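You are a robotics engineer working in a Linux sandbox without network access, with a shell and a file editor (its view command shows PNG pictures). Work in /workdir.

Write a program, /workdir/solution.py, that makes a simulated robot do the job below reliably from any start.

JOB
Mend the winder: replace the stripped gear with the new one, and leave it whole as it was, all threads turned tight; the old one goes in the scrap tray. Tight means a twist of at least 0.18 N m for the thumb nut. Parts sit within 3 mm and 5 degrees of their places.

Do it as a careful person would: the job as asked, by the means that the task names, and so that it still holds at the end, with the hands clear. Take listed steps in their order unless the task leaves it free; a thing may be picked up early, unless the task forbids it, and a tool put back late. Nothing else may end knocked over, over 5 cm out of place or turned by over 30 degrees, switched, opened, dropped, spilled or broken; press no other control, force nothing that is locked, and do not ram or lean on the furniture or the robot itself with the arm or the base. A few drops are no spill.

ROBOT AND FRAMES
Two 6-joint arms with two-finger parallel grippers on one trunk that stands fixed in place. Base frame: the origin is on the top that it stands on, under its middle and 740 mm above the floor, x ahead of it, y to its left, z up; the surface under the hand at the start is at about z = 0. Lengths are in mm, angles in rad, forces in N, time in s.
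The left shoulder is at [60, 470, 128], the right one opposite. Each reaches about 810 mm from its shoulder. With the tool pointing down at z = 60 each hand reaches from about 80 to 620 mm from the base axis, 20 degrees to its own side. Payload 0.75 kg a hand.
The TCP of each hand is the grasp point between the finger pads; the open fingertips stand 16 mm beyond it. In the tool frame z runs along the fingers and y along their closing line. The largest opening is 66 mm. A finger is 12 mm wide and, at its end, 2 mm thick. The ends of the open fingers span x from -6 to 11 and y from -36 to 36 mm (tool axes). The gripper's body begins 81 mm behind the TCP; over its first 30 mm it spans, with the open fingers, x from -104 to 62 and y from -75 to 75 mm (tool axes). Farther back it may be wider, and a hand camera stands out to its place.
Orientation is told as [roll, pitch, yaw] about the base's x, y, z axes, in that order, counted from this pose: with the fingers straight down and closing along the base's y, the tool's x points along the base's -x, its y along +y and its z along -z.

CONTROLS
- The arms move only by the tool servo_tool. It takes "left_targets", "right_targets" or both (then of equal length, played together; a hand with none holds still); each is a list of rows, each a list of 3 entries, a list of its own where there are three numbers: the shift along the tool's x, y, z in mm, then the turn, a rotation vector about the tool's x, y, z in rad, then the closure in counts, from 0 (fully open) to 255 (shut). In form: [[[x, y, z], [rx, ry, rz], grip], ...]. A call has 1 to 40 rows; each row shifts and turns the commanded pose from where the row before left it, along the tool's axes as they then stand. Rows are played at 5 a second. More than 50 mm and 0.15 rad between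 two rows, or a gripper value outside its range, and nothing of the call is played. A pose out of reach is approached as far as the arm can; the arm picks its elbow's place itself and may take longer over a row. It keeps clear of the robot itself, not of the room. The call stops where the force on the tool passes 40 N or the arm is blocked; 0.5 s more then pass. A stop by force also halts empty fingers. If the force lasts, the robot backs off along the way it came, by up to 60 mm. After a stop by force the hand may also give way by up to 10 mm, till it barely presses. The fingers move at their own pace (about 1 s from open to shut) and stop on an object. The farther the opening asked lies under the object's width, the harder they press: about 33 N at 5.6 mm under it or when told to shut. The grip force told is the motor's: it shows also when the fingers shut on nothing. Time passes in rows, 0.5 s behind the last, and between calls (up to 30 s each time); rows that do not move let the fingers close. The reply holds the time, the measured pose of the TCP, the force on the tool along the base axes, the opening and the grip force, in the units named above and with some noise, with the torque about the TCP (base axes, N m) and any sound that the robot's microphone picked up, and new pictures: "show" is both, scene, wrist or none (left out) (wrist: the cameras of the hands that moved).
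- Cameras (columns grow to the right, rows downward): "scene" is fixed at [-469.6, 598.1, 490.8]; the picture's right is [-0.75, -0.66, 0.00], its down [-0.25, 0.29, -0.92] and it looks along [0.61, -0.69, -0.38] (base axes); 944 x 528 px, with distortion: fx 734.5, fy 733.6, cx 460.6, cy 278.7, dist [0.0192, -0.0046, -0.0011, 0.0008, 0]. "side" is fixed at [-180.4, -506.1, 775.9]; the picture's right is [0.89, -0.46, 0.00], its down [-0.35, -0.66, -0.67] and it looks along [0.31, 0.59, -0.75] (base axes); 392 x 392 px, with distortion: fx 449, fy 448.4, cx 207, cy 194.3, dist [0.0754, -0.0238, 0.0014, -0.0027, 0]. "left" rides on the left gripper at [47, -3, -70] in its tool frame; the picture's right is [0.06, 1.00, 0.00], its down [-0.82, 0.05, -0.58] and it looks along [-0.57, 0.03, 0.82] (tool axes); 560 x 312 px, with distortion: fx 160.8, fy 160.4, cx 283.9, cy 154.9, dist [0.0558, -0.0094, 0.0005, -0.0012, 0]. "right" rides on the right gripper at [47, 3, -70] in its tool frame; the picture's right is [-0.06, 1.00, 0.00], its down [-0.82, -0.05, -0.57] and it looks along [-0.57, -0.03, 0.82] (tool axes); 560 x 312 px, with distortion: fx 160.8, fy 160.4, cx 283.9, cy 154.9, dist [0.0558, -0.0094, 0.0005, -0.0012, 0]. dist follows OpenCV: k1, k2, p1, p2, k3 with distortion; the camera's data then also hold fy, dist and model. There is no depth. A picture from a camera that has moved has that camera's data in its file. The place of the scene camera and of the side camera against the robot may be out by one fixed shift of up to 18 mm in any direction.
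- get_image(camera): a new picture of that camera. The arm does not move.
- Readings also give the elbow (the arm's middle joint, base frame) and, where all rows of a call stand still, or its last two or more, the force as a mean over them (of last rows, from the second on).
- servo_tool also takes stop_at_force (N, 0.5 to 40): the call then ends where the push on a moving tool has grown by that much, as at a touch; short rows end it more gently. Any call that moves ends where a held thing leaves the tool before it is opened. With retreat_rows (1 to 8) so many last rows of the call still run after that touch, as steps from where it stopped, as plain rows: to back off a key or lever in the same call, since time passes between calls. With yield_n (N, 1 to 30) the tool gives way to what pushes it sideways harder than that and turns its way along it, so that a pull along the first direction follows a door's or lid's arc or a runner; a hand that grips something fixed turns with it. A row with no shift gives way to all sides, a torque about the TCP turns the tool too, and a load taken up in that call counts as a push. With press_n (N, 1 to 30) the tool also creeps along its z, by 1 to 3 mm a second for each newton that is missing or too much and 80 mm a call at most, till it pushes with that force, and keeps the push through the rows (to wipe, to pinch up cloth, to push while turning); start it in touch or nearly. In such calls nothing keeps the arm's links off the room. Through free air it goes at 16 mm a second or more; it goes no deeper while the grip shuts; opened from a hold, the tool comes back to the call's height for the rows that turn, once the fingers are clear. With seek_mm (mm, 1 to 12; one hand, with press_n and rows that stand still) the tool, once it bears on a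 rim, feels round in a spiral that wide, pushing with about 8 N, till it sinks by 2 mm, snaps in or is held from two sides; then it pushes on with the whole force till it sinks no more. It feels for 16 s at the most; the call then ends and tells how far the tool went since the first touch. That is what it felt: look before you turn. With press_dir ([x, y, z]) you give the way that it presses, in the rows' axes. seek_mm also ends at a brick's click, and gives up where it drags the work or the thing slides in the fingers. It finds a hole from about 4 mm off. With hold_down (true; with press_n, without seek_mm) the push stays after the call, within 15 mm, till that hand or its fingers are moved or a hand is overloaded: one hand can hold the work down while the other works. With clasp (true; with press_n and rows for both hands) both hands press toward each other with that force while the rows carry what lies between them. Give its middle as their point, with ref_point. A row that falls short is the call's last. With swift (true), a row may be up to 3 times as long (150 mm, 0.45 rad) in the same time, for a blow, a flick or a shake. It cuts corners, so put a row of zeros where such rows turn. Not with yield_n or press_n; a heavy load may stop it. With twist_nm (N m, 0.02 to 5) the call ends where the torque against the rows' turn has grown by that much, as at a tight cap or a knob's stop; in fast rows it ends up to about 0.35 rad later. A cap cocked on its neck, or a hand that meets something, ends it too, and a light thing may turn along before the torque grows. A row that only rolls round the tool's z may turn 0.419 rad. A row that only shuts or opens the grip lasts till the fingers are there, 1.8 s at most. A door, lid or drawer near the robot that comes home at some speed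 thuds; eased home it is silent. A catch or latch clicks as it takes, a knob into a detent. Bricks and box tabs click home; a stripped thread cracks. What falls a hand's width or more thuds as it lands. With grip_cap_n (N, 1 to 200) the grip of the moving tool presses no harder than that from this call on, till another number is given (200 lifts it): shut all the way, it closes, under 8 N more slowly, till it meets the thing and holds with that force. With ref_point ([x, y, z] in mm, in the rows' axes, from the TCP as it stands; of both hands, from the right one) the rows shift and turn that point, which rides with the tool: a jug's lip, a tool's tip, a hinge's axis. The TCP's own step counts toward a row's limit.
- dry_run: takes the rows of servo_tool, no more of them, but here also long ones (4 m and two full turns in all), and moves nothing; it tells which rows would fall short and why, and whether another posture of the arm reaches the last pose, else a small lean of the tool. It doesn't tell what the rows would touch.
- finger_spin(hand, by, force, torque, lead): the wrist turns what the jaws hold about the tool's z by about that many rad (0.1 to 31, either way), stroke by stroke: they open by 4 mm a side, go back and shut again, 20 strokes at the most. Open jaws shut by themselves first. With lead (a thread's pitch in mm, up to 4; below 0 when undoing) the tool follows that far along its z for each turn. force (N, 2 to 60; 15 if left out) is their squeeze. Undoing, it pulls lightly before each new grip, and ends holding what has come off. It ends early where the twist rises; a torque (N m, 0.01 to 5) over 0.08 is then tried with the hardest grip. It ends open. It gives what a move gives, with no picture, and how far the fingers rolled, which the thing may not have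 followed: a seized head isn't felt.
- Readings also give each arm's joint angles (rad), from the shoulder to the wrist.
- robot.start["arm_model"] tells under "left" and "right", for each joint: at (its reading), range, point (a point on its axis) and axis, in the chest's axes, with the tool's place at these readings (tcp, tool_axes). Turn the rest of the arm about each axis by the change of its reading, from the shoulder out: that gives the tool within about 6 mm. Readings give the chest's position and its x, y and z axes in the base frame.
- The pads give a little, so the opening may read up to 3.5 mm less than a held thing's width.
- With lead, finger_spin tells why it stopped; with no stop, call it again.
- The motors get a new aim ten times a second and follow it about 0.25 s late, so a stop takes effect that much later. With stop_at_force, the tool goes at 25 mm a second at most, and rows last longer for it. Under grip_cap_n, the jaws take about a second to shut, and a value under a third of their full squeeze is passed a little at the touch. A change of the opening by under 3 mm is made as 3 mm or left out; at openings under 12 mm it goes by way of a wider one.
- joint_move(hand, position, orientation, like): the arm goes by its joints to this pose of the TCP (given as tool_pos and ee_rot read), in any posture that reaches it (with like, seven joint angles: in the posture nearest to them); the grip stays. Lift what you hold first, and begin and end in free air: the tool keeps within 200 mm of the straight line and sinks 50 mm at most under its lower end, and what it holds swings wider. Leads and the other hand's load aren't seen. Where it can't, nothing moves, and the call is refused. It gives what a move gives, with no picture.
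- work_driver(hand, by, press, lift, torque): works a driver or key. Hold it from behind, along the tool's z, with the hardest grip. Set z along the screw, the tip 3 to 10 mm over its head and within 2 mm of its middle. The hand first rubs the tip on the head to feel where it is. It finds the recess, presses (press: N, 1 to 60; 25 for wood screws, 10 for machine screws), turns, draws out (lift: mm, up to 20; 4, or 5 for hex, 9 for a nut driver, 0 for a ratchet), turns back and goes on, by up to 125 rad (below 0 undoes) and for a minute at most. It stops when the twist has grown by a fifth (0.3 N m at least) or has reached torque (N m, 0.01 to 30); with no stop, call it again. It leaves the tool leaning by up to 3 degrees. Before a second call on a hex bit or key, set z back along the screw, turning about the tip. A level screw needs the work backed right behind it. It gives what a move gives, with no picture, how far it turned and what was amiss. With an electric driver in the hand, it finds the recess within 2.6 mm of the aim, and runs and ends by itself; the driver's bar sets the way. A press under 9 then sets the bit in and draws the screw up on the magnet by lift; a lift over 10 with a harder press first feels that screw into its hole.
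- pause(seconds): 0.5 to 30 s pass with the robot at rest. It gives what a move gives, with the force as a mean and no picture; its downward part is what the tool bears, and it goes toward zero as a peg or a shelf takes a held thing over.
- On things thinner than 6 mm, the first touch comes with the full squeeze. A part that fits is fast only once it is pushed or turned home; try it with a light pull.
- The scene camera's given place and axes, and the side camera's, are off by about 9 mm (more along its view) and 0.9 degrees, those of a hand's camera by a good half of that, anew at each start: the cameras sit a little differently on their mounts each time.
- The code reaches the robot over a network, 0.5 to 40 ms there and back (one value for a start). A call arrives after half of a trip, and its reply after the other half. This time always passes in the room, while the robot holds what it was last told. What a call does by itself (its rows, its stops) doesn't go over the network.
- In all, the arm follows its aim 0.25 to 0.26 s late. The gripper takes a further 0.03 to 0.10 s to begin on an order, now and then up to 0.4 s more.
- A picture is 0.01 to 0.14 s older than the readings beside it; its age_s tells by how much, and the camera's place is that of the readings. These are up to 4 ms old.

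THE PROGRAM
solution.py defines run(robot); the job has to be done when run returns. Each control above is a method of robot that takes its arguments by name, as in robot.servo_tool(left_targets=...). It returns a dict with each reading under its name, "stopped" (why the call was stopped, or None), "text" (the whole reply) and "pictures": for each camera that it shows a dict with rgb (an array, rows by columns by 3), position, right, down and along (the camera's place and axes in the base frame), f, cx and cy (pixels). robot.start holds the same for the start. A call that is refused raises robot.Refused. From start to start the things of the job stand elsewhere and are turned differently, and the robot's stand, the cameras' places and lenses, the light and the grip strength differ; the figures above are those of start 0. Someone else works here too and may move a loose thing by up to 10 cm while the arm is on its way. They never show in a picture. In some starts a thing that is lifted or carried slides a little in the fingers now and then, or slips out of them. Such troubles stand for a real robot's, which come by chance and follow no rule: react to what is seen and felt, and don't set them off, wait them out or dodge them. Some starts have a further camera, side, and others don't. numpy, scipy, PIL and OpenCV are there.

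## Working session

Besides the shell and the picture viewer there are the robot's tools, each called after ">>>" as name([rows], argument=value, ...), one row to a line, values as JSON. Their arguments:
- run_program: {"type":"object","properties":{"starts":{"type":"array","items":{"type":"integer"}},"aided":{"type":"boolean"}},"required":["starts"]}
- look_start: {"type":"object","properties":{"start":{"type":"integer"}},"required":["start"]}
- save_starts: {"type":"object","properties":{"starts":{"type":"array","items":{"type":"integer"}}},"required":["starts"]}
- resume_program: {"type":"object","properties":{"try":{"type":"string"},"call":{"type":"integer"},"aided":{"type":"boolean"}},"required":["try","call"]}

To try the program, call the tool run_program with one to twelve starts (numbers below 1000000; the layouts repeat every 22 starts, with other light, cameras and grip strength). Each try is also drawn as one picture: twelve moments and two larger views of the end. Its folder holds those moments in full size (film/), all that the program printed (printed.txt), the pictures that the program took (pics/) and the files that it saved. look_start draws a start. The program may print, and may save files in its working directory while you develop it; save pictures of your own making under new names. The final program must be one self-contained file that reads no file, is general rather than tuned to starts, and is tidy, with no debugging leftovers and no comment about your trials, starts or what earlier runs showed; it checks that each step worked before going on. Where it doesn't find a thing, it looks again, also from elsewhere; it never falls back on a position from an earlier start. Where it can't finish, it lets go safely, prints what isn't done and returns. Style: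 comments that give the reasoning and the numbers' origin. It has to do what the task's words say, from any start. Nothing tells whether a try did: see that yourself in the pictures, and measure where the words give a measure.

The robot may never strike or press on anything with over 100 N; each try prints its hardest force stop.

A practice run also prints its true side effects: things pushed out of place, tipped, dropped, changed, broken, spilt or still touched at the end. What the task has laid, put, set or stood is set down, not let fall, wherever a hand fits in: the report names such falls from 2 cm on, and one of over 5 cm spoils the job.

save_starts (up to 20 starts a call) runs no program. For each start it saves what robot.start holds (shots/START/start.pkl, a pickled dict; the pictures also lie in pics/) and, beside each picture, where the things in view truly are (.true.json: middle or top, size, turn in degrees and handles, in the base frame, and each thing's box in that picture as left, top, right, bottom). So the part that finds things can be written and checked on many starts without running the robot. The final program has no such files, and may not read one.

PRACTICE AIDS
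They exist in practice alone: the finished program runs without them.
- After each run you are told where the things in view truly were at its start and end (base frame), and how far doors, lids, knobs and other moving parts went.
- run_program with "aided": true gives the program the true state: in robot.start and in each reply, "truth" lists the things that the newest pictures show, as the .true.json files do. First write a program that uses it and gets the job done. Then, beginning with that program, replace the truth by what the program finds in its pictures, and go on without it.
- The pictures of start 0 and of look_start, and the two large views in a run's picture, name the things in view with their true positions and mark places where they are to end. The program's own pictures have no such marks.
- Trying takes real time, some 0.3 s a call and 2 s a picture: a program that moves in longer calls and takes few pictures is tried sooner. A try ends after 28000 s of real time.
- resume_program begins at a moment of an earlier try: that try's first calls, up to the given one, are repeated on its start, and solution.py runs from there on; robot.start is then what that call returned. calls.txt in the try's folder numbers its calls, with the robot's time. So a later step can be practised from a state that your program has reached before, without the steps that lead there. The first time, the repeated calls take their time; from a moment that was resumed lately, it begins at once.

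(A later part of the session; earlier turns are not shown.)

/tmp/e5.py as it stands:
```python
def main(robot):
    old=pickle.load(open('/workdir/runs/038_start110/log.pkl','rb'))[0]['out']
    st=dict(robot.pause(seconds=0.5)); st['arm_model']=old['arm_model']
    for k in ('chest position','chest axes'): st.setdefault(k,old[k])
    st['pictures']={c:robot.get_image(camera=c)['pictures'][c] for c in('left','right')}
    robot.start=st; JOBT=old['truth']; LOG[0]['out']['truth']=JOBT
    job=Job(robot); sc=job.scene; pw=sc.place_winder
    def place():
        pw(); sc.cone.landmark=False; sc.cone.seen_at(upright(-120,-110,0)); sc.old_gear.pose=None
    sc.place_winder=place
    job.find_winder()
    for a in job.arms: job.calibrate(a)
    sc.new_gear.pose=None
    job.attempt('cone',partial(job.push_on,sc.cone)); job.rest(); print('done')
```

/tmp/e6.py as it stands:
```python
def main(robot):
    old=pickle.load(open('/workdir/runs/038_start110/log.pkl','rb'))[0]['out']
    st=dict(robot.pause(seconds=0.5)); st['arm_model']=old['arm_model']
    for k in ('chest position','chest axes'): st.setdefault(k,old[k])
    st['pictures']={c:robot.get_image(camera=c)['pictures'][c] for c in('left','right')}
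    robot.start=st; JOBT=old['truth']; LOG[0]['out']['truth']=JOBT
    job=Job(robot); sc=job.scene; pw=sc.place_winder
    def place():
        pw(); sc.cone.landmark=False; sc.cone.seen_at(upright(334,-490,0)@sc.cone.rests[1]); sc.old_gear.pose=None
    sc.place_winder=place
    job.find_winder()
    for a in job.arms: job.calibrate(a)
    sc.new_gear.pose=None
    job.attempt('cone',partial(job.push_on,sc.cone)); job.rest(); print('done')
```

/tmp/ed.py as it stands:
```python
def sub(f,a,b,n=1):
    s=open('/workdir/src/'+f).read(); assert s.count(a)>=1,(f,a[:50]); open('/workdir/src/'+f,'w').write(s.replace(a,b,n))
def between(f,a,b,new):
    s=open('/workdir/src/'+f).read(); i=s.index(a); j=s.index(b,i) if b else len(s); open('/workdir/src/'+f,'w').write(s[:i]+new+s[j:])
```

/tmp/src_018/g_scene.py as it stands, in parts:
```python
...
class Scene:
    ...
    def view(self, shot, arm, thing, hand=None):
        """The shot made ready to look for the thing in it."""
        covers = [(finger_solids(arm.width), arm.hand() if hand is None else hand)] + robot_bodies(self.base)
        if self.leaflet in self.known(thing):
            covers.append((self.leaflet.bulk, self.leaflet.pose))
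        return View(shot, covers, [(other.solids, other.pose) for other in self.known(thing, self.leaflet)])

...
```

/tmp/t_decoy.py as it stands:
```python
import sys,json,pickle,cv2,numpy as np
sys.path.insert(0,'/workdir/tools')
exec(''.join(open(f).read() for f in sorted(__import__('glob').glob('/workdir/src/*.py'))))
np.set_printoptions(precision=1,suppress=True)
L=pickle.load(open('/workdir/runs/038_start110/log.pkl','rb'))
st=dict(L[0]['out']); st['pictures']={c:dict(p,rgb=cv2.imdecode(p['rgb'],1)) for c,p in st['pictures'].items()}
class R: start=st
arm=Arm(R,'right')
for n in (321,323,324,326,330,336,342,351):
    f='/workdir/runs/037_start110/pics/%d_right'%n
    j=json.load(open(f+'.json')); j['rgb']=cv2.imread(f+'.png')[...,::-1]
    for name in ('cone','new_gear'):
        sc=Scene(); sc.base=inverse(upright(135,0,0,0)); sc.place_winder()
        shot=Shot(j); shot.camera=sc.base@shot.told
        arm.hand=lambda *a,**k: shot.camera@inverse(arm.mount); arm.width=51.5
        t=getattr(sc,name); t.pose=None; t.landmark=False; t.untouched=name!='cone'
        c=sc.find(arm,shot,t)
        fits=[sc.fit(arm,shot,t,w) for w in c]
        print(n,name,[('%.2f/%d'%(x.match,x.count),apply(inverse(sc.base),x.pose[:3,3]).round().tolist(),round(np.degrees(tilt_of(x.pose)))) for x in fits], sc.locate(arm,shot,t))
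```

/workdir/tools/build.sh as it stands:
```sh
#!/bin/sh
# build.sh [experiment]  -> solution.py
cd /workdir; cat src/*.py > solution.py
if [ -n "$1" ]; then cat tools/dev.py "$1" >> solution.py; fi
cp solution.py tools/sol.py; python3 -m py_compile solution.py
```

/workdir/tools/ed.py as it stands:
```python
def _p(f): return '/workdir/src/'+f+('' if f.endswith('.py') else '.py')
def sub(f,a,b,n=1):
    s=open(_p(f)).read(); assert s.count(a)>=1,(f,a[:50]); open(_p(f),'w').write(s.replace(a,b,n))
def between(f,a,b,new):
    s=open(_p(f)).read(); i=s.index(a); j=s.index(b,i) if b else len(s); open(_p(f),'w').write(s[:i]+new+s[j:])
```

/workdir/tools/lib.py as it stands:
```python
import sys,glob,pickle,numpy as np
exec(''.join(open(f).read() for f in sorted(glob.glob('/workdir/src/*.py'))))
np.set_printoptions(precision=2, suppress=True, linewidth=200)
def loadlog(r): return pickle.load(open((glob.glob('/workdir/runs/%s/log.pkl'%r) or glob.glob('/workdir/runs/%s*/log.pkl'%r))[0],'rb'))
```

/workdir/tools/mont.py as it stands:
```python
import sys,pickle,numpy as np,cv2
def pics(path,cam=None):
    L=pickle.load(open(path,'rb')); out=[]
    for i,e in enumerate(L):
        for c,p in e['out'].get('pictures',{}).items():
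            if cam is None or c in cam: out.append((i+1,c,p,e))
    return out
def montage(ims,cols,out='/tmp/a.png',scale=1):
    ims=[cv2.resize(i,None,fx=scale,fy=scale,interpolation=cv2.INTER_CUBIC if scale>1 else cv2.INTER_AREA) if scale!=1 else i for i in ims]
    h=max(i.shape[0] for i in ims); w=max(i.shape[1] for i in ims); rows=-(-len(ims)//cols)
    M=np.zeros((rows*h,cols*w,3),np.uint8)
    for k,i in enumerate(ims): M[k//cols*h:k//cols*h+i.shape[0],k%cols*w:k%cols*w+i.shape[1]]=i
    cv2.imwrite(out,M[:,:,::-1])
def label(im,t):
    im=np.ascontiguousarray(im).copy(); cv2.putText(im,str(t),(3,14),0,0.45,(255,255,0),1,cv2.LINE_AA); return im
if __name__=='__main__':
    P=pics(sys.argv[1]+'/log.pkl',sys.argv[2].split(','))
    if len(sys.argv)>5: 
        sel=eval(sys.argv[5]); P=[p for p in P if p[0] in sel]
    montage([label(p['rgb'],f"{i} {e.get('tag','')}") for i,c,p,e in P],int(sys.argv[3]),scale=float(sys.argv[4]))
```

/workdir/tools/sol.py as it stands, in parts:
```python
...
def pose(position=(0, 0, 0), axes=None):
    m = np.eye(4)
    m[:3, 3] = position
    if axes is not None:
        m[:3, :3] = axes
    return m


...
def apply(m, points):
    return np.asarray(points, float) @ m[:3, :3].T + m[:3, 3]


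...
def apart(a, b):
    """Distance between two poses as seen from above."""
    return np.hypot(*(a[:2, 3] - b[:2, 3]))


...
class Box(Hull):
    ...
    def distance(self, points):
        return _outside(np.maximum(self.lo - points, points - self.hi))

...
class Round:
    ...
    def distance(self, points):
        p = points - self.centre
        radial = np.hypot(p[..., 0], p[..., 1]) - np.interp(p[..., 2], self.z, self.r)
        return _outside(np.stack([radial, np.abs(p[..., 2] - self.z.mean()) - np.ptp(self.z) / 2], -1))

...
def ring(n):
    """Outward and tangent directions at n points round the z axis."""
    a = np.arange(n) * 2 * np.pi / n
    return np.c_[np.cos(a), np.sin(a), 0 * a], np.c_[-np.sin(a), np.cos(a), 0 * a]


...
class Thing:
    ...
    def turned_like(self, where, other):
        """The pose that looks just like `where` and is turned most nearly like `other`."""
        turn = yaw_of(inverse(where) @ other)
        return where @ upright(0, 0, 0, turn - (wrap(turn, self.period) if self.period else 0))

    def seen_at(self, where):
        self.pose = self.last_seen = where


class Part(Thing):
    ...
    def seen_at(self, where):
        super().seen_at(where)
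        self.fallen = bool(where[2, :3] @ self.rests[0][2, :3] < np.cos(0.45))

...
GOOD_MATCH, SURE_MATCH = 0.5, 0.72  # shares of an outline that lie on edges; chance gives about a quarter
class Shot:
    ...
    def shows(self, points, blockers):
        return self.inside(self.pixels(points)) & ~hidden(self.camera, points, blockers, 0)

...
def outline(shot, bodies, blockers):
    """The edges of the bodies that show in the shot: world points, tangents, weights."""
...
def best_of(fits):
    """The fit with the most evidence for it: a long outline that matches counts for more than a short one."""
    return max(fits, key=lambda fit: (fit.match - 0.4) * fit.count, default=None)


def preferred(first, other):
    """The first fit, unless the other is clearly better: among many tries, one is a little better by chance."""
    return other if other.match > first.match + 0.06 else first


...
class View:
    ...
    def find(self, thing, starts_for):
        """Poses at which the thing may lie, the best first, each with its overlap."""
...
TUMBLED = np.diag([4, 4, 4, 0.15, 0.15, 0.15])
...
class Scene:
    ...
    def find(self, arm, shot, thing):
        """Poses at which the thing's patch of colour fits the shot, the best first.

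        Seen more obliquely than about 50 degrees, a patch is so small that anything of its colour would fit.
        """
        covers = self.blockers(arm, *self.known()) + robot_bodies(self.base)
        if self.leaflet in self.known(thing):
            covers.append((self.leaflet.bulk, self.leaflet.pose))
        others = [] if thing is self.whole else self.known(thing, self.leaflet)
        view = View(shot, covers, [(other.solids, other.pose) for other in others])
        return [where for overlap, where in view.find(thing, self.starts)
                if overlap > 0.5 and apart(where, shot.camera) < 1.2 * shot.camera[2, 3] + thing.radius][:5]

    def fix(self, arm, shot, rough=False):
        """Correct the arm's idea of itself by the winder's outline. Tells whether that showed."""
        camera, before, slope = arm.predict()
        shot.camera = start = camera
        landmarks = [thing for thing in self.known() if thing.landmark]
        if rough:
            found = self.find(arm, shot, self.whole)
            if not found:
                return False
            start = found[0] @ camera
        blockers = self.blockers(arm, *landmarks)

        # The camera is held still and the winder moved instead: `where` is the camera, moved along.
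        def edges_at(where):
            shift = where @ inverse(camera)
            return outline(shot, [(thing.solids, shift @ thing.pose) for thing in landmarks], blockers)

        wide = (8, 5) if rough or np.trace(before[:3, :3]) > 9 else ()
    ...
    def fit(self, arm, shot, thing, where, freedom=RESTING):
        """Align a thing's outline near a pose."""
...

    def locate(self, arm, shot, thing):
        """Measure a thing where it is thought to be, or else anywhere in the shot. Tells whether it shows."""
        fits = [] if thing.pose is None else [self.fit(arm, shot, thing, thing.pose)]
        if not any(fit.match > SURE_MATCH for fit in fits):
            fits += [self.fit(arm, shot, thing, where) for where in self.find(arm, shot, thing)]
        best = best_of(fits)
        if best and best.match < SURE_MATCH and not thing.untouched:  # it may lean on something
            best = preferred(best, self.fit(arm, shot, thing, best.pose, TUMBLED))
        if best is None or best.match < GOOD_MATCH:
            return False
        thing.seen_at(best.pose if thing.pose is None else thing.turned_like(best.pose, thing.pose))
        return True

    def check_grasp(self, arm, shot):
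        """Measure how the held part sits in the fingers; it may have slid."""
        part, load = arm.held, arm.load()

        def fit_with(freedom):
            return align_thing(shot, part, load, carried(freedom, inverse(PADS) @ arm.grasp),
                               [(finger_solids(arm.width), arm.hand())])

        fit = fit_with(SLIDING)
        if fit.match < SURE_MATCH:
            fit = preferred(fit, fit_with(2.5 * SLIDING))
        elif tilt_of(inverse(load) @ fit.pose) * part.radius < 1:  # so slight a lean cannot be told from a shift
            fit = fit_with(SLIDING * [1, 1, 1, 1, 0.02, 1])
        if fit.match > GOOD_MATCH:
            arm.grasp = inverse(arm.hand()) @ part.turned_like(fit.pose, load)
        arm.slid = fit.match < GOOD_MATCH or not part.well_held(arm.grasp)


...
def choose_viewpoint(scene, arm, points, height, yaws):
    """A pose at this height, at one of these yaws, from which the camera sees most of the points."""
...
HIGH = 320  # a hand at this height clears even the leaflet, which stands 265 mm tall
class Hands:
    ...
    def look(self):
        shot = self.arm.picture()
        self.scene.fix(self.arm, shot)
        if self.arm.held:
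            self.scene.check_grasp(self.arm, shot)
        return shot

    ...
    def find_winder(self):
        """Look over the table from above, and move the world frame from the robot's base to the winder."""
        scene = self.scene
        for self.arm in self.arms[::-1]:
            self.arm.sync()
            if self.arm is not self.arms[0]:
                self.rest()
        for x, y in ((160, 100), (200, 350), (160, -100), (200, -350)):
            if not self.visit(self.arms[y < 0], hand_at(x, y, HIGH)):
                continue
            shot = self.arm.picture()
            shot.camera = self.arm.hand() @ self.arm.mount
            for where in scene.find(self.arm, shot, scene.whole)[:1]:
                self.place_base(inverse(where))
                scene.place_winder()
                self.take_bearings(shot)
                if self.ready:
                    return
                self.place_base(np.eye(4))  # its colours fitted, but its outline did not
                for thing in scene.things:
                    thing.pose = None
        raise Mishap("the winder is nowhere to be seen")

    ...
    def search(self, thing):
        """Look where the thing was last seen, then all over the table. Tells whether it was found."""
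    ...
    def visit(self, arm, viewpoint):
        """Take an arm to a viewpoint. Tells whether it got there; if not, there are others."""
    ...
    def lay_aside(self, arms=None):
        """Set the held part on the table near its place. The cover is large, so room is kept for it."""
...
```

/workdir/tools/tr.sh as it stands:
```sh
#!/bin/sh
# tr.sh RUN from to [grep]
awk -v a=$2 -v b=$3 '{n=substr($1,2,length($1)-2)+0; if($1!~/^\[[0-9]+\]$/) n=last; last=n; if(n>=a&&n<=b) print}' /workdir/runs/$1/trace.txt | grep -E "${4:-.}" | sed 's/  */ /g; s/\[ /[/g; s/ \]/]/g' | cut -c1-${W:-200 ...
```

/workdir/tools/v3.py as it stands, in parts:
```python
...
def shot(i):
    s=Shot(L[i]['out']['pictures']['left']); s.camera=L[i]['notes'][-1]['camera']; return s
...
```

>>> resume_program(try="037_start110", call=281, aided=true)

```text
start 110: the program ran to its end; ended at 660 s after 35 calls; force stops 0; side effects: none; picture: runs/040_start110/film.png
truly, at the start (base frame, mm): drive gear middle [135.0, 60.0, 47.0], turned -90.0 degrees; cone gear middle [135.0, -45.0, 44.0], turned -90.0 degrees; new gear middle [46.0, -242.0, 11.0], turned 80.0 degrees; gear cover middle [135.0, 15.0, 37.0], turned -90.0 degrees; thumb nut middle [135.0, 0.0, 65.0], turned -90.0 degrees; crank middle [135.0, 81.0, 88.0], turned -90.0 degrees; yarn cone middle [135.0, -45.0, 99.0], turned -90.0 degrees; winder scrap top [130.0, 290.0, 4.0], turned -90.0 degrees; leaflet middle [391.0, 130.0, 133.0], turned -86.0 degrees; scrap tray middle [130.0, 290.0, 11.0], turned -90.0 degrees; yarn cake middle [500.0, -400.0, 30.0], turned 180.0 degrees
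truly, at the end (base frame, mm): drive gear middle [135.0, 60.0, 47.0], turned -92.0 degrees; cone gear middle [135.0, -45.0, 44.0], turned -89.0 degrees; gear cover middle [135.0, 14.0, 37.0], turned -90.0 degrees; thumb nut middle [135.0, 0.0, 65.0], turned -59.0 degrees; crank middle [135.0, 81.0, 88.0], turned -90.0 degrees; yarn cone middle [-56.0, -113.0, 22.0], turned -106.0 degrees; stripped gear middle [130.0, 290.0, 15.0], turned 179.0 degrees; winder scrap top [130.0, 290.0, 4.0], turned -90.0 degrees; yarn cake middle [465.0, -505.0, 30.0], turned 180.0 degrees; yarn cake middle [500.0, -400.0, 30.0], turned 180.0 degrees; yarn cake middle [500.0, -610.0, 30.0], turned 180.0 degrees; scrap tray middle [130.0, 290.0, 11.0], turned -90.0 degrees; leaflet middle [391.0, 130.0, 133.0], turned -86.0 degrees
[15] While cone: the yarn cone is not where it was.
[35] Traceback (most recent call last):
  File "solution.py", line 2290, in run
    try: (globals().get('main') or _run)(Spy(robot))
         ~~~~~~~~~~~~~~~~~~~~~~~~~~~~~~~^^^^^^^^^^^^
  File "solution.py", line 2309, in main
    job.attempt('cone',partial(job.push_on,sc.cone)); job.rest(); print('done')
    ~~~~~~~~~~~^^^^^^^^^^^^^^^^^^^^^^^^^^^^^^^^^^^^^
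  File "solution.py", line 2242, in g
    t0=time.process_time(); r=f(*a,**k); CPU[name]=CPU.get(name,0)+time.process_time()-t0
                              ~^^^^^^^^
  File "solution.py", line 2155, in attempt
    return step()
  File "solution.py", line 2034, in push_on
    self.put_on(part)
    ~~~~~~~~~~~^^^^^^
  File "solution.py", line 1971, in put_on
    self.fetch(part, part.home)
    ~~~~~~~~~~^^^^^^^^^^^^^^^^^
  File "solution.py", line 1796, in fetch
    self.tend(part)
    ~~~~~~~~~^^^^^^
  File "solution.py", line 1787, in tend
    self.need(part)
    ~~~~~~~~~^^^^^^
  File "solution.py", line 1695, in need
    raise Failure(f"the {thing.name} is nowhere to be seen")
<run_path>.Failure: the yarn cone is nowhere to be seen
```

```bash
cd /workdir; W=190 tools/tr.sh 040_start110 15 35 "track|find|PRINT|fix"; cd tools; python3 show.py 040_start110 "[22,23,24,25,26,27,28,29,30]" 3 1 - raw
```

```text
[15] fix r False 0.00/0 hand [333.1 -588. 86.6] yaw -1.57 moved [0. -0.2 0.1] 0.1deg
[15] find yarn cone [('0.82', [305.0, -692.0, 14.0], 53), ('0.82', [304.0, -691.0, 14.0], 53), ('0.78', [272.0, -642.0, 14.0], 53), ('0.78', [272.0, -641.0, 14.0], 53)]
[15] track yarn cone False 0.33/185 0.00/99 0.00/106 0.00/83 0.01/82 0.43/180 [345.4 -496.1 21.2] yaw -1.7 tilt 53.8 | TRUE [-191. -113. 22.] yaw -16 tilt 101 z [-16.0, 60.0]
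[15] PRINT While cone: the yarn cone is not where it was.
[17] fix r False 0.00/0 hand [333.4 -589. 138.] yaw -1.57 moved [0. -0. 0.] 0.0deg
[18] fix r False 0.00/0 hand [320.1 -488.9 171.6] yaw -0.00 moved [0. 0. 0.] 0.0deg
[18] find yarn cone [('0.44', [322.0, -531.0, 14.0], 53), ('0.44', [323.0, -472.0, 14.0], 53), ('0.43', [303.0, -523.0, 14.0], 53), ('0.42', [296.0, -500.0, 14.0], 53)]
[18] track yarn cone False None | TRUE [-191. -113. 22.] yaw -16 tilt 101 z [-16.0, 60.0]
[19] fix r False 0.00/0 hand [328.7 -502.4 171.6] yaw 1.20 moved [-0. 0. 0.] 0.0deg
[19] find yarn cone [('0.43', [320.0, -537.0, 14.0], 53), ('0.42', [335.0, -538.0, 14.0], 53), ('0.42', [335.0, -535.0, 14.0], 53), ('0.42', [314.0, -532.0, 14.0], 53)]
[19] track yarn cone False None | TRUE [-191. -113. 22.] yaw -16 tilt 101 z [-16.0, 60.0]
[20] fix r False 0.00/0 hand [329.1 -476. 169.5] yaw -1.20 moved [0. -0. 0.] 0.0deg
[20] find yarn cone [('0.76', [2.0, -574.0, 14.0], 53), ('0.76', [1.0, -574.0, 14.0], 53), ('0.76', [3.0, -574.0, 14.0], 53), ('0.72', [-7.0, -654.0, 29.0], 101)]
[20] track yarn cone False 0.05/145 0.06/144 0.05/159 0.06/144 [2.5 -578. 14.5] yaw 30.3 tilt 51.8 | TRUE [-191. -113. 22.] yaw -16 tilt 101 z [-16.0, 60.0]
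[21] fix r True 0.82/668 hand [338.4 -503.4 172.2] yaw 2.39 moved [-5.6 -3.9 -0.2] 0.5deg
[21] find yarn cone [('0.76', [-244.0, -89.0, 29.0], 101), ('0.74', [-243.0, -90.0, 29.0], 101), ('0.72', [-240.0, -93.0, 29.0], 101), ('0.69', [-186.0, -124.0, 29.0], 101)]
[21] track yarn cone False None | TRUE [-191. -113. 22.] yaw -16 tilt 101 z [-16.0, 60.0]
[22] fix r True 0.79/643 hand [-61.3 -0.5 280.7] yaw -0.01 moved [0.7 -0.3 0.8] 0.1deg
[22] find yarn cone [('0.46', [546.0, -221.0, 14.0], 53), ('0.46', [544.0, -228.0, 14.0], 53), ('0.46', [537.0, -222.0, 14.0], 53), ('0.45', [557.0, -187.0, 14.0], 53)]
[22] track yarn cone False None | TRUE [-191. -113. 22.] yaw -16 tilt 101 z [-16.0, 60.0]
[23] fix r True 0.85/92 hand [138.2 -53.2 280.2] yaw -0.01 moved [0.4 0.2 -0.3] 0.2deg
[23] find yarn cone [('0.30', [576.0, -221.0, 14.0], 53), ('0.29', [607.0, -171.0, 14.0], 53), ('0.29', [600.0, -223.0, 14.0], 53), ('0.28', [615.0, -165.0, 14.0], 53)]
[23] track yarn cone False None | TRUE [-191. -113. 22.] yaw -16 tilt 101 z [-16.0, 60.0]
[25] fix l True 0.85/642 hand [-60.1 249.2 281.1] yaw -0.01 moved [-2.3 0.5 1.3] 0.1deg
[25] find yarn cone [('0.41', [533.0, 490.0, 14.0], 53), ('0.41', [531.0, 482.0, 14.0], 53), ('0.41', [525.0, 482.0, 14.0], 53), ('0.39', [514.0, 553.0, 29.0], 101)]
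[25] track yarn cone False None | TRUE [-191. -113. 22.] yaw -16 tilt 101 z [-16.0, 60.0]
[26] fix l False 0.00/0 hand [171.7 246.3 280.3] yaw -0.01 moved [0.2 -0.2 -0.] 0.1deg
[26] find yarn cone []
[26] track yarn cone False None | TRUE [-191. -113. 22.] yaw -16 tilt 101 z [-16.0, 60.0]
[28] fix r True 0.84/723 hand [-62.2 -251.6 280.3] yaw -0.01 moved [1.3 0.2 -0.] 0.1deg
[28] find yarn cone [('0.31', [518.0, -277.0, 0.0], 0), ('0.30', [493.0, -264.0, 14.0], 53), ('0.29', [493.0, -258.0, 14.0], 53), ('0.29', [497.0, -248.0, 14.0], 53)]
[28] track yarn cone False None | TRUE [-191. -113. 22.] yaw -16 tilt 101 z [-16.0, 60.0]
[29] fix r False 0.00/0 hand [166.5 -253. 279.9] yaw -0.01 moved [-0.6 -0.1 -0.] 0.1deg
[29] find yarn cone [('0.30', [563.0, -263.0, 14.0], 53), ('0.30', [610.0, -256.0, 0.0], 0), ('0.29', [573.0, -263.0, 14.0], 53), ('0.29', [586.0, -274.0, 14.0], 53)]
[29] track yarn cone False None | TRUE [-191. -113. 22.] yaw -16 tilt 101 z [-16.0, 60.0]
[31] fix l False 0.00/0 hand [118.7 520.5 280.5] yaw -0.01 moved [0.1 -0. -0.] 0.0deg
[31] find yarn cone [('0.43', [141.0, 967.0, 29.0], 101), ('0.42', [82.0, 939.0, 14.0], 53), ('0.42', [77.0, 935.0, 14.0], 53), ('0.42', [82.0, 941.0, 14.0], 53)]
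[31] track yarn cone False None | TRUE [-191. -113. 22.] yaw -16 tilt 101 z [-16.0, 60.0]
[32] fix l False 0.00/0 hand [175.2 476.7 280.9] yaw -0.01 moved [0. -0. -0.] 0.0deg
[32] find yarn cone [('0.32', [624.0, 529.0, 0.0], 0), ('0.31', [586.0, 516.0, 14.0], 53), ('0.31', [608.0, 521.0, 14.0], 53), ('0.30', [609.0, 529.0, 14.0], 53)]
[32] track yarn cone False None | TRUE [-191. -113. 22.] yaw -16 tilt 101 z [-16.0, 60.0]
[34] fix r False 0.00/0 hand [108.7 -526.5 281.5] yaw -0.00 moved [-0.1 -0. -0.] 0.0deg
[34] find yarn cone [('0.43', [86.0, -1010.0, 14.0], 53), ('0.43', [86.0, -1012.0, 14.0], 53), ('0.43', [85.0, -1012.0, 14.0], 53), ('0.42', [89.0, -1015.0, 14.0], 53)]
[34] track yarn cone False None | TRUE [-191. -113. 22.] yaw -16 tilt 101 z [-16.0, 60.0]
[35] fix r False 0.00/0 hand [164.9 -483.5 280.3] yaw -0.01 moved [-0. -0. -0.] 0.0deg
[35] find yarn cone [('0.49', [163.0, -1004.0, 14.0], 53), ('0.49', [163.0, -1003.0, 14.0], 53), ('0.49', [163.0, -1002.0, 14.0], 53), ('0.48', [162.0, -1000.0, 14.0], 53)]
[35] track yarn cone False None | TRUE [-191. -113. 22.] yaw -16 tilt 101 z [-16.0, 60.0]
[35] PRINT Traceback (most recent call last):
[35] cpu {'align': 6.4, 'find_mount': 1.1, '__init__': 1.1, 'sync': 0.0, 'choose_route': 1.5, 'move': 1.2, 'find': 6.0, 'fix': 2.5, 'align_thing': 5.5, 'fit': 5.5, 'locate': 14.2, 'choose_vi
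```

View /tmp/a.png

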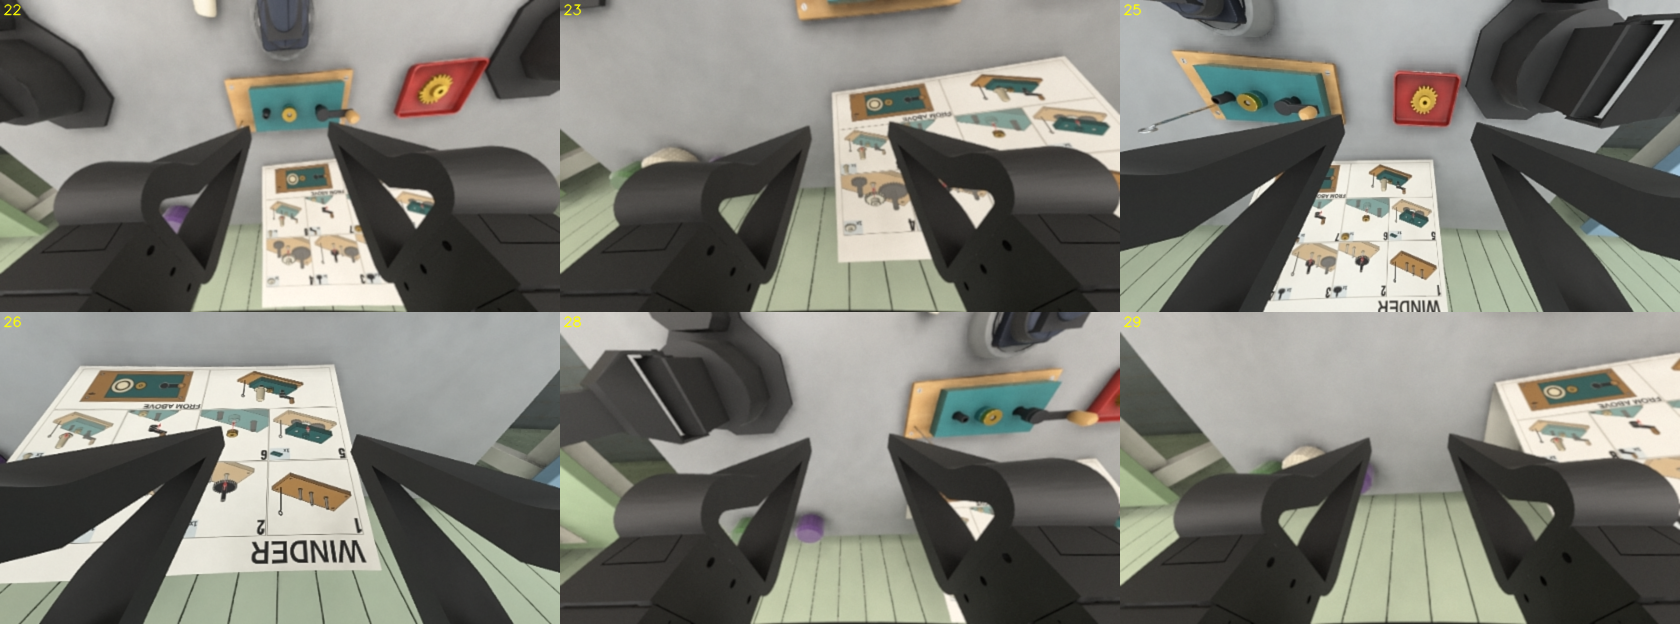

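```bash
cd /workdir/tools; python3 - <<'E'
from ed import *
between('i_job','''    def search(self, thing):''','''    def visit(self''','''    def search(self, thing):
        """Look where the thing was last seen, then twice all over the table. Tells whether it was found."""
        scene = self.scene
        if self.arm.held:
            self.lay_aside()
        last = np.zeros(3) if thing.last_seen is None else thing.last_seen[:3, 3] * [1, 1, 0]
        grid = [(x, y, 0) for x in (100, 330) for y in (0, 250, -250, 480, -480)] + [(-90, 200, 0), (-90, -200, 0)]
        grid = sorted(apply(scene.base, grid), key=lambda place: np.linalg.norm(place - last))
        views = [(last, 170, yaw) for yaw in (0, 1.2, -1.2, 2.4) if thing.last_seen is not None]
        views += [(place, HIGH - 40 * (scene.leaflet.pose is not None), yaw) for yaw in (0, 1.5) for place in grid]
        for place, height, yaw in views:
            arm = min(self.ready, key=lambda arm: scene.distance(arm, pose(place)) - 100 * (arm is self.arm))
            goal = choose_viewpoint(scene, arm, place + 100 * ring(12)[0], height, [yaw])
            if goal is not None and self.visit(arm, goal) and scene.locate(arm, self.look(), thing):
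                return True
        return False

''')
E
cd ..; sed -e 's/sc.cone.seen_at(upright(-120,-110,0))/sc.cone.seen_at(upright(334,-420,-25)@sc.cone.rests[1]); globals().update(room=lambda sc_,h,o,*w,f=room:(20,30) if h[0][0,3]>280 and h[0][1,3]<-400 else f(sc_,h,o,*w))/' /tmp/e5.py > /tmp/e6.py; tools/build.sh /tmp/e6.py
```

```text
(no output)
```

>>> resume_program(try="037_start110", call=281, aided=true)

```text
start 110: the program ran to its end; ended at 772 s after 91 calls; force stops 1, the hardest at 44 N; side effects: none; picture: runs/041_start110/film.png
truly, at the start (base frame, mm): drive gear middle [135.0, 60.0, 47.0], turned -90.0 degrees; cone gear middle [135.0, -45.0, 44.0], turned -90.0 degrees; new gear middle [46.0, -242.0, 11.0], turned 80.0 degrees; gear cover middle [135.0, 15.0, 37.0], turned -90.0 degrees; thumb nut middle [135.0, 0.0, 65.0], turned -90.0 degrees; crank middle [135.0, 81.0, 88.0], turned -90.0 degrees; yarn cone middle [135.0, -45.0, 99.0], turned -90.0 degrees; winder scrap top [130.0, 290.0, 4.0], turned -90.0 degrees; leaflet middle [391.0, 130.0, 133.0], turned -86.0 degrees; scrap tray middle [130.0, 290.0, 11.0], turned -90.0 degrees; yarn cake middle [500.0, -400.0, 30.0], turned 180.0 degrees
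truly, at the end (base frame, mm): drive gear middle [135.0, 60.0, 47.0], turned -92.0 degrees; cone gear middle [135.0, -45.0, 44.0], turned -89.0 degrees; gear cover middle [135.0, 14.0, 37.0], turned -90.0 degrees; thumb nut middle [135.0, 0.0, 65.0], turned -59.0 degrees; crank middle [135.0, 81.0, 88.0], turned -90.0 degrees; yarn cone middle [135.0, -45.0, 99.0], turned -172.0 degrees; stripped gear middle [130.0, 290.0, 15.0], turned 179.0 degrees; winder scrap top [130.0, 290.0, 4.0], turned -90.0 degrees; yarn cake middle [465.0, -505.0, 30.0], turned 180.0 degrees; yarn cake middle [500.0, -400.0, 30.0], turned 180.0 degrees; yarn cake middle [516.0, -606.0, 30.0], turned -178.0 degrees; scrap tray middle [130.0, 290.0, 11.0], turned -90.0 degrees; leaflet middle [391.0, 130.0, 133.0], turned -86.0 degrees
[15] While cone: the yarn cone is not where it was.
[20] While cone: the hand does not get to its place.
[35] While cone: the yarn cone has moved.
[91] done
```

```bash
cd /workdir; W=200 tools/tr.sh 041_start110 15 60 "track|find|PRINT|>|move " | cut -c1-185
```

```text
[15] move 2 miss [1.4 -5.4 9.3] hand [335.4 -523.2 71.4] yaw -1.59 w 51.8 F [-4.4 0.4 10.3] Tz -0.15
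[15] find yarn cone [('0.86', [297.0, -640.0, 29.0], 101), ('0.86', [295.0, -640.0, 29.0], 101), ('0.83', [302.0, -560.0, 29.0], 101), ('0.82', [297.0, -558.0, 29.0], 101)]
[15] track yarn cone False 0.34/183 0.19/81 0.16/82 0.09/128 0.04/94 0.33/181 [334.6 -424. 13.] yaw 0.9 tilt 53.0 | TRUE [-191. -113. 22.] yaw -16 tilt 101 z [-16.0, 60.0]
[15] PRINT While cone: the yarn cone is not where it was.
[17] move 1 miss [0.9 0.2 0.4] hand [336.2 -524.1 124.4] yaw -1.59 w 51.6 F [-1.3 0.2 -8.1] Tz -0.25
[18] move 1 miss [-0.8 1.2 0.5] hand [259.5 -425.8 170.5] yaw -0.00 w 51.6 F [14. 1.9 3.1] Tz -0.07
[18] find yarn cone [('0.59', [290.0, -499.0, 14.0], 53), ('0.57', [292.0, -509.0, 14.0], 53), ('0.57', [292.0, -509.0, 14.0], 53), ('0.54', [329.0, -467.0, 14.0], 53)]
[18] track yarn cone True 0.48/180 0.47/148 0.51/173 0.54/132 0.52/171 [286.3 -512.3 14.1] yaw 136.6 tilt 52.6 | TRUE [-191. -113. 22.] yaw -16 tilt 101 z [-16.0, 60.0]
[19] move 1 miss [-0.2 0.9 -2.] hand [353.5 -440.6 85.1] yaw 0.81 w 51.6 F [-21.1 -7.2 0.1] Tz 0.16
[19] find yarn cone [('0.59', [484.0, -793.0, 29.0], 101), ('0.59', [465.0, -671.0, 14.0], 53), ('0.59', [482.0, -796.0, 29.0], 101), ('0.58', [462.0, -671.0, 14.0], 53)]
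[19] track yarn cone True 0.37/185 0.41/176 0.37/175 0.44/176 0.39/174 0.51/176 [298.5 -514.9 10.3] yaw 126.8 tilt 48.7 | TRUE [-191. -113. 22.] yaw -16 tilt 101 z [-16.0, 60.0]
[20] > stopped in row 7 (right hand): the force on the tool passed its limit at 44 N (the readings are from after the stop); the commanded pose is now the measured one
[20] move 1 miss [-17.8 61.8 -17.] hand [357.4 -455.1 86.5] yaw 0.51 w 51.6 F [11.5 2.4 0.9] Tz 0.00
[20] PRINT While cone: the hand does not get to its place.
[22] move 1 miss [0.9 0.5 -2.3] hand [357.1 -454.9 106.6] yaw 0.51 w 51.6 F [-5.8 0.4 -7.6] Tz 0.12
[23] move 3 miss [1.3 0.8 1.2] hand [265.7 -511.6 171.2] yaw -0.01 w 51.6 F [13.9 -1.4 3.5] Tz 0.02
[23] find yarn cone [('0.46', [310.0, -477.0, 14.0], 53), ('0.46', [304.0, -478.0, 14.0], 53), ('0.45', [299.0, -527.0, 14.0], 53), ('0.44', [306.0, -529.0, 14.0], 53)]
[23] track yarn cone False None | TRUE [-191. -113. 22.] yaw -16 tilt 101 z [-16.0, 60.0]
[24] move 1 miss [0.8 0.4 0.5] hand [274.1 -525.4 170.5] yaw 1.20 w 51.6 F [-8.7 2.5 -2.7] Tz 0.02
[24] find yarn cone [('0.58', [334.0, -539.0, 14.0], 53), ('0.57', [335.0, -539.0, 14.0], 53), ('0.57', [332.0, -537.0, 14.0], 53), ('0.57', [338.0, -538.0, 14.0], 53)]
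[24] track yarn cone False 0.49/183 0.46/184 0.46/187 0.46/177 0.50/183 [337.4 -537. 14.3] yaw -161.6 tilt 51.8 | TRUE [-191. -113. 22.] yaw -16 tilt 101 z [-16.0, 60.0]
[25] move 1 miss [0. 0. 1.] hand [273.6 -499.3 171.] yaw -1.21 w 51.6 F [14.6 -1.8 2.9] Tz -0.02
[25] find yarn cone [('0.64', [277.0, -1065.0, 29.0], 101), ('0.64', [277.0, -1065.0, 29.0], 101), ('0.63', [264.0, -1029.0, 14.0], 53), ('0.63', [265.0, -1028.0, 14.0], 53)]
[25] track yarn cone False 0.41/190 0.37/184 0.48/179 0.48/179 0.50/178 [343.2 -475.8 17.2] yaw -48.8 tilt 52.7 | TRUE [-191. -113. 22.] yaw -16 tilt 101 z [-16.0, 60.0]
[26] move 1 miss [0.1 0.8 -0.7] hand [269.2 -519.1 169.3] yaw 2.40 w 51.6 F [11.4 -2. 3.5] Tz -0.06
[26] find yarn cone [('0.58', [-245.0, -88.0, 29.0], 101), ('0.58', [-247.0, -86.0, 29.0], 101), ('0.55', [-183.0, -114.0, 29.0], 101), ('0.54', [-187.0, -123.0, 29.0], 101)]
[26] track yarn cone False None | TRUE [-191. -113. 22.] yaw -16 tilt 101 z [-16.0, 60.0]
[27] move 1 miss [0.3 -0.3 -0.5] hand [163.1 -483. 279.5] yaw -0.01 w 51.6 F [0.9 -2.1 -8.9] Tz 0.02
[27] find yarn cone [('0.48', [157.0, -1002.0, 14.0], 53), ('0.48', [161.0, -1000.0, 14.0], 53), ('0.48', [160.0, -1006.0, 14.0], 53), ('0.46', [181.0, -1015.0, 14.0], 53)]
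[27] track yarn cone False None | TRUE [-191. -113. 22.] yaw -16 tilt 101 z [-16.0, 60.0]
[28] move 1 miss [-1.4 -0.7 -3.] hand [164. -253.4 277.] yaw -0.01 w 51.6 F [-6.5 -9.2 -9.3] Tz 0.05
[28] find yarn cone [('0.31', [581.0, -265.0, 0.0], 0), ('0.30', [560.0, -265.0, 14.0], 53), ('0.29', [582.0, -258.0, 14.0], 53), ('0.29', [578.0, -269.0, 14.0], 53)]
[28] track yarn cone False None | TRUE [-191. -113. 22.] yaw -16 tilt 101 z [-16.0, 60.0]
[29] move 1 miss [0.2 0.3 -1.1] hand [107.2 -525.4 278.9] yaw 0.00 w 51.6 F [-6.5 2.4 -7.7] Tz 0.02
[29] find yarn cone [('0.44', [91.0, -1005.0, 14.0], 53), ('0.44', [91.0, -1002.0, 14.0], 53), ('0.44', [89.0, -1013.0, 14.0], 53), ('0.43', [89.0, -1002.0, 14.0], 53)]
[29] track yarn cone False None | TRUE [-191. -113. 22.] yaw -16 tilt 101 z [-16.0, 60.0]
[30] move 2 miss [-2.8 -2.2 -4.3] hand [-67.4 -252.4 275.7] yaw -0.01 w 51.6 F [0.9 10. 5.9] Tz 0.03
[30] find yarn cone [('0.30', [513.0, -271.0, 0.0], 0), ('0.29', [490.0, -247.0, 14.0], 53), ('0.29', [492.0, -249.0, 14.0], 53), ('0.29', [489.0, -249.0, 14.0], 53)]
[30] track yarn cone False None | TRUE [-191. -113. 22.] yaw -16 tilt 101 z [-16.0, 60.0]
[31] move 1 miss [-2.7 -0.1 -5.] hand [135. -54.6 275.] yaw -0.01 w 51.6 F [-9.5 -19.9 -14.3] Tz -0.06
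[31] find yarn cone [('0.31', [570.0, -200.0, 0.0], 0), ('0.30', [547.0, -194.0, 14.0], 53), ('0.30', [554.0, -192.0, 14.0], 53), ('0.29', [602.0, -178.0, 14.0], 53)]
[31] track yarn cone False None | TRUE [-191. -113. 22.] yaw -16 tilt 101 z [-16.0, 60.0]
[32] move 1 miss [-1.1 -0.2 -6.7] hand [-62.9 -0.4 273.3] yaw -0.01 w 51.6 F [0.7 -25.5 -14.1] Tz -0.02
[32] find yarn cone [('0.50', [554.0, -178.0, 14.0], 53), ('0.49', [534.0, -228.0, 14.0], 53), ('0.49', [540.0, -226.0, 14.0], 53), ('0.46', [577.0, -183.0, 29.0], 101)]
[32] track yarn cone False None | TRUE [-191. -113. 22.] yaw -16 tilt 101 z [-16.0, 60.0]
[33] move 1 miss [-2.7 -1.8 -6.3] hand [-256.7 -199.8 273.7] yaw -0.01 w 51.6 F [-7.8 12.6 7.8] Tz 0.04
[33] find yarn cone [('0.94', [-231.0, -105.0, 29.0], 101), ('0.91', [-225.0, -101.0, 14.0], 53), ('0.91', [-224.0, -102.0, 14.0], 53), ('0.73', [-168.0, -115.0, 14.0], 53)]
[33] track yarn cone True 0.75/176 0.59/161 0.58/162 0.48/167 [-229.6 -104.1 29.3] yaw -104.1 tilt 100.8 | TRUE [-191. -113. 22.] yaw -16 tilt 101 z [-16.0, 60.0]
[34] move 1 miss [0.4 -0.6 -4.7] hand [-129.2 -129.9 59.4] yaw -0.24 w 51.6 F [0.1 2.3 3.9] Tz -0.14
[34] find yarn cone [('0.85', [-228.0, -102.0, 29.0], 101), ('0.85', [-228.0, -102.0, 29.0], 101), ('0.85', [-228.0, -103.0, 29.0], 101), ('0.77', [-137.0, -124.0, 14.0], 53)]
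[34] track yarn cone True 0.58/185 0.70/185 0.69/185 0.69/185 0.32/161 0.26/173 0.70/185 [-223.4 -102. 28.2] yaw -104.1 tilt 100.3 | TRUE [-191. -113. 22.] yaw -16 tilt 101 z [-16.0, 60
[35] move 1 miss [2.3 -0.6 -5.] hand [-146.8 -122.4 32.5] yaw -0.26 w 51.6 F [0.7 2.6 5.8] Tz 0.26
[35] track yarn cone True 0.73/160 [-227.2 -101.4 29.8] yaw -104.2 tilt 102.1 | TRUE [-191. -113. 22.] yaw -16 tilt 101 z [-16.0, 60.0]
[35] PRINT While cone: the yarn cone has moved.
[37] move 1 miss [1.7 3.4 2.5] hand [-145.6 -119.3 89.1] yaw -0.26 w 51.6 F [-2.2 -0.3 -9.6] Tz -0.28
[38] move 1 miss [2. 3.5 3.] hand [-125.7 -124.1 66.4] yaw -0.27 w 51.6 F [1. 3.4 6.2] Tz 0.22
[38] find yarn cone [('0.85', [-226.0, -100.0, 29.0], 101), ('0.85', [-227.0, -101.0, 29.0], 101), ('0.78', [-138.0, -126.0, 14.0], 53), ('0.74', [-161.0, -118.0, 29.0], 101)]
[38] track yarn cone True 0.62/188 0.61/186 0.61/186 0.40/170 0.31/176 0.27/176 0.61/191 [-227.2 -101.3 30.7] yaw -104.2 tilt 102.7 | TRUE [-191. -113. 22.] yaw -16 tilt 101 z [-16.0, 6
[39] move 1 miss [3.3 3.3 2.2] hand [-149.7 -117.5 39.4] yaw -0.26 w 51.6 F [1.9 2.7 5.2] Tz 0.27
[39] track yarn cone True 0.73/167 [-226.8 -101.5 30.5] yaw -104.2 tilt 102.6 | TRUE [-191. -113. 22.] yaw -16 tilt 101 z [-16.0, 60.0]
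[45] move 1 miss [0.4 0.6 0.4] hand [-164.5 -117. 24.9] yaw -0.26 w 51.6 F [1.5 2.7 6.2] Tz 0.23
[45] track yarn cone True 0.80/161 [-226.4 -101.6 31.2] yaw -104.2 tilt 103.2 | TRUE [-191. -113. 22.] yaw -16 tilt 101 z [-16.0, 60.0]
[49] move 1 miss [-0.7 2.9 1.1] hand [-165.3 -114.3 42.2] yaw -0.25 w 31.2 F [-0.9 -0.4 -9.1] Tz -0.31 load [-227. -98.3 48.7]
[50] move 2 miss [-1.7 0.5 -0.1] hand [-129.8 -119.1 81.7] yaw -0.01 w 31.0 F [7.4 -11.1 0.3] Tz 0.16 load [-122.2 -119. 18.3]
[51] move 1 miss [0.1 -1.5 -2.2] hand [-127.1 -121. 66.9] yaw -0.01 w 31.0 F [-2.5 2.2 4.5] Tz -0.13 load [-120.1 -121.4 3.3]
[57] move 1 miss [-1.9 -0.6 0.1] hand [-173.2 -121.7 96.7] yaw -0.02 w 51.1 F [9.2 -11. 0.6] Tz 0.24
[58] move 1 miss [1.2 1.9 1.] hand [-132.8 -119.4 171.] yaw -0.02 w 51.1 F [0.3 -0.1 -7.5] Tz -0.06
[58] find yarn cone [('0.94', [-121.0, -122.0, 0.0], 0), ('0.66', [-87.0, -126.0, 14.0], 53), ('0.66', [-97.0, -120.0, 14.0], 53), ('0.66', [-86.0, -119.0, 14.0], 53)]
[58] track yarn cone True 0.70/189 0.69/190 0.41/182 0.31/180 0.38/181 0.68/188 [-120.7 -122.2 -1.] yaw 89.4 tilt 0.2 | TRUE [-121. -122. 41.] yaw 8 tilt 0 z [0.0, 81.0]
[59] move 1 miss [0.9 0.1 -0.9] hand [-118.4 -120.4 123.1] yaw 1.04 w 51.1 F [-0.2 1.9 5.7] Tz 0.00
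[59] track yarn cone True 0.77/184 [-121.2 -122.3 -0.1] yaw 89.4 tilt 0.2 | TRUE [-121. -122. 41.] yaw 8 tilt 0 z [0.0, 81.0]
[60] move 1 miss [-0.3 -0.4 -0.2] hand [-120.4 -120.7 87.7] yaw 1.04 w 51.1 F [0.3 2.4 7.3] Tz -0.01
[60] track yarn cone True 0.75/174 [-121.5 -122.1 -0.1] yaw 89.4 tilt 0.2 | TRUE [-121. -122. 41.] yaw 8 tilt 0 z [0.0, 81.0]
```

```bash
cd /workdir/tools; python3 - <<'E'
from ed import *
sub('g_scene','''        """Poses at which the thing's patch of colour fits the shot, the best first.
''','''        """Poses at which the thing's patch of colour fits the shot, the best first, each with its overlap.
''')
sub('g_scene','''        return [where for overlap, where in view.find(thing, self.starts)
''','''        return [(overlap, where) for overlap, where in view.find(thing, self.starts)
''')
sub('g_scene','start = found[0] @ camera','start = found[0][1] @ camera')
sub('i_job','for where in scene.find(self.arm, shot, scene.whole)[:1]:','for _, where in scene.find(self.arm, shot, scene.whole)[:1]:')
between('g_scene','    def locate(self','    def check_grasp','''    def locate(self, arm, shot, thing):
        """Measure a thing where it is thought to be, or else anywhere in the shot. Tells whether it shows."""
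        overlaps = {} if thing.pose is None else {self.fit(arm, shot, thing, thing.pose): 1.0}
        if not any(fit.match > SURE_MATCH for fit in overlaps):
            for overlap, where in self.find(arm, shot, thing):
                overlaps[self.fit(arm, shot, thing, where)] = overlap
        if not overlaps:
            return False
        best = best_of(overlaps)
        # A ball of yarn half passes for the cone. So in a new place, a poor patch needs a better outline.
        expected = thing.pose is not None and apart(best.pose, thing.pose) < 15
        least = max(GOOD_MATCH, 0 if expected else 1.2 - overlaps[best])
        if best.match < SURE_MATCH and not thing.untouched:  # it may lean on something
            best = preferred(best, self.fit(arm, shot, thing, best.pose, TUMBLED))
        if best.match < least:
            return False
        thing.seen_at(best.pose if thing.last_seen is None else thing.turned_like(best.pose, thing.last_seen))
        return True

''')
E
cd ..; grep -n "\.find(" src/*.py; grep -n "best_of" src/*.py; grep -n "last_seen" src/*.py; sed -i 's/c=sc.find(arm,shot,t)/c=[w for _,w in sc.find(arm,shot,t)]/' /tmp/t_decoy.py; python3 /tmp/t_decoy.py | head -4; tools/build.sh /tmp/e6.py; awk 'length>120' src/*.py
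```

```text
src/g_scene.py:95:        return [(overlap, where) for overlap, where in view.find(thing, self.starts)
src/g_scene.py:104:            found = self.find(arm, shot, self.whole)
src/g_scene.py:147:            for overlap, where in self.find(arm, shot, thing):
src/i_job.py:73:            for _, where in scene.find(self.arm, shot, scene.whole)[:1]:
src/d_vision.py:106:def best_of(fits):
src/f_look.py:13:    return nominal @ inverse(best_of(fits).pose)
src/g_scene.py:121:            again = best_of(align(shot, edges_at, shift @ start, camera, wider, (5, 4, 2.5, 1.5, 1.5))
src/g_scene.py:151:        best = best_of(overlaps)
src/c_parts.py:29:        self.pose = self.last_seen = None
src/c_parts.py:44:        self.pose = self.last_seen = where
src/g_scene.py:159:        thing.seen_at(best.pose if thing.last_seen is None else thing.turned_like(best.pose, thing.last_seen))
src/i_job.py:111:        last = np.zeros(3) if thing.last_seen is None else thing.last_seen[:3, 3] * [1, 1, 0]
src/i_job.py:114:        views = [(last, 170, yaw) for yaw in (0, 1.2, -1.2, 2.4) if thing.last_seen is not None]
src/i_job.py:323:            part.last_seen, arm.held = arm.load(), None
321 cone [('0.77/56', [-89.0, -88.0, 30.0], 100), ('0.77/56', [-89.0, -88.0, 30.0], 100), ('0.78/56', [-89.0, -87.0, 30.0], 101), ('0.22/138', [-11.0, -108.0, 29.0], 102)] True
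321 new_gear [('0.13/130', [-29.0, -104.0, 0.0], 0)] False
323 cone [('0.62/61', [-87.0, -84.0, 29.0], 102), ('0.69/61', [-87.0, -84.0, 29.0], 102), ('0.26/143', [-9.0, -106.0, 29.0], 101), ('0.31/143', [-11.0, -111.0, 30.0], 101)] True
323 new_gear [('0.20/147', [-27.0, -96.0, -0.0], 0)] False
```

>>> resume_program(try="037_start110", call=281, aided=true)

```text
start 110: the program ran to its end; ended at 765 s after 87 calls; force stops 1, the hardest at 40 N; side effects: none; picture: runs/042_start110/film.png
truly, at the start (base frame, mm): drive gear middle [135.0, 60.0, 47.0], turned -90.0 degrees; cone gear middle [135.0, -45.0, 44.0], turned -90.0 degrees; new gear middle [46.0, -242.0, 11.0], turned 80.0 degrees; gear cover middle [135.0, 15.0, 37.0], turned -90.0 degrees; thumb nut middle [135.0, 0.0, 65.0], turned -90.0 degrees; crank middle [135.0, 81.0, 88.0], turned -90.0 degrees; yarn cone middle [135.0, -45.0, 99.0], turned -90.0 degrees; winder scrap top [130.0, 290.0, 4.0], turned -90.0 degrees; leaflet middle [391.0, 130.0, 133.0], turned -86.0 degrees; scrap tray middle [130.0, 290.0, 11.0], turned -90.0 degrees; yarn cake middle [500.0, -400.0, 30.0], turned 180.0 degrees
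truly, at the end (base frame, mm): drive gear middle [135.0, 60.0, 47.0], turned -92.0 degrees; cone gear middle [135.0, -45.0, 44.0], turned -91.0 degrees; gear cover middle [135.0, 14.0, 37.0], turned -90.0 degrees; thumb nut middle [135.0, 0.0, 65.0], turned -59.0 degrees; crank middle [135.0, 81.0, 88.0], turned -90.0 degrees; yarn cone middle [135.0, -45.0, 99.0], turned 164.0 degrees; stripped gear middle [130.0, 290.0, 15.0], turned 179.0 degrees; winder scrap top [130.0, 290.0, 4.0], turned -90.0 degrees; yarn cake middle [466.0, -506.0, 30.0], turned 179.0 degrees; yarn cake middle [500.0, -400.0, 30.0], turned 180.0 degrees; yarn cake middle [500.0, -610.0, 30.0], turned 180.0 degrees; scrap tray middle [130.0, 290.0, 11.0], turned -90.0 degrees; leaflet middle [391.0, 130.0, 133.0], turned -86.0 degrees
[15] While cone: the yarn cone is not where it was.
[21] While cone: the hand does not get to its place.
[87] done
```

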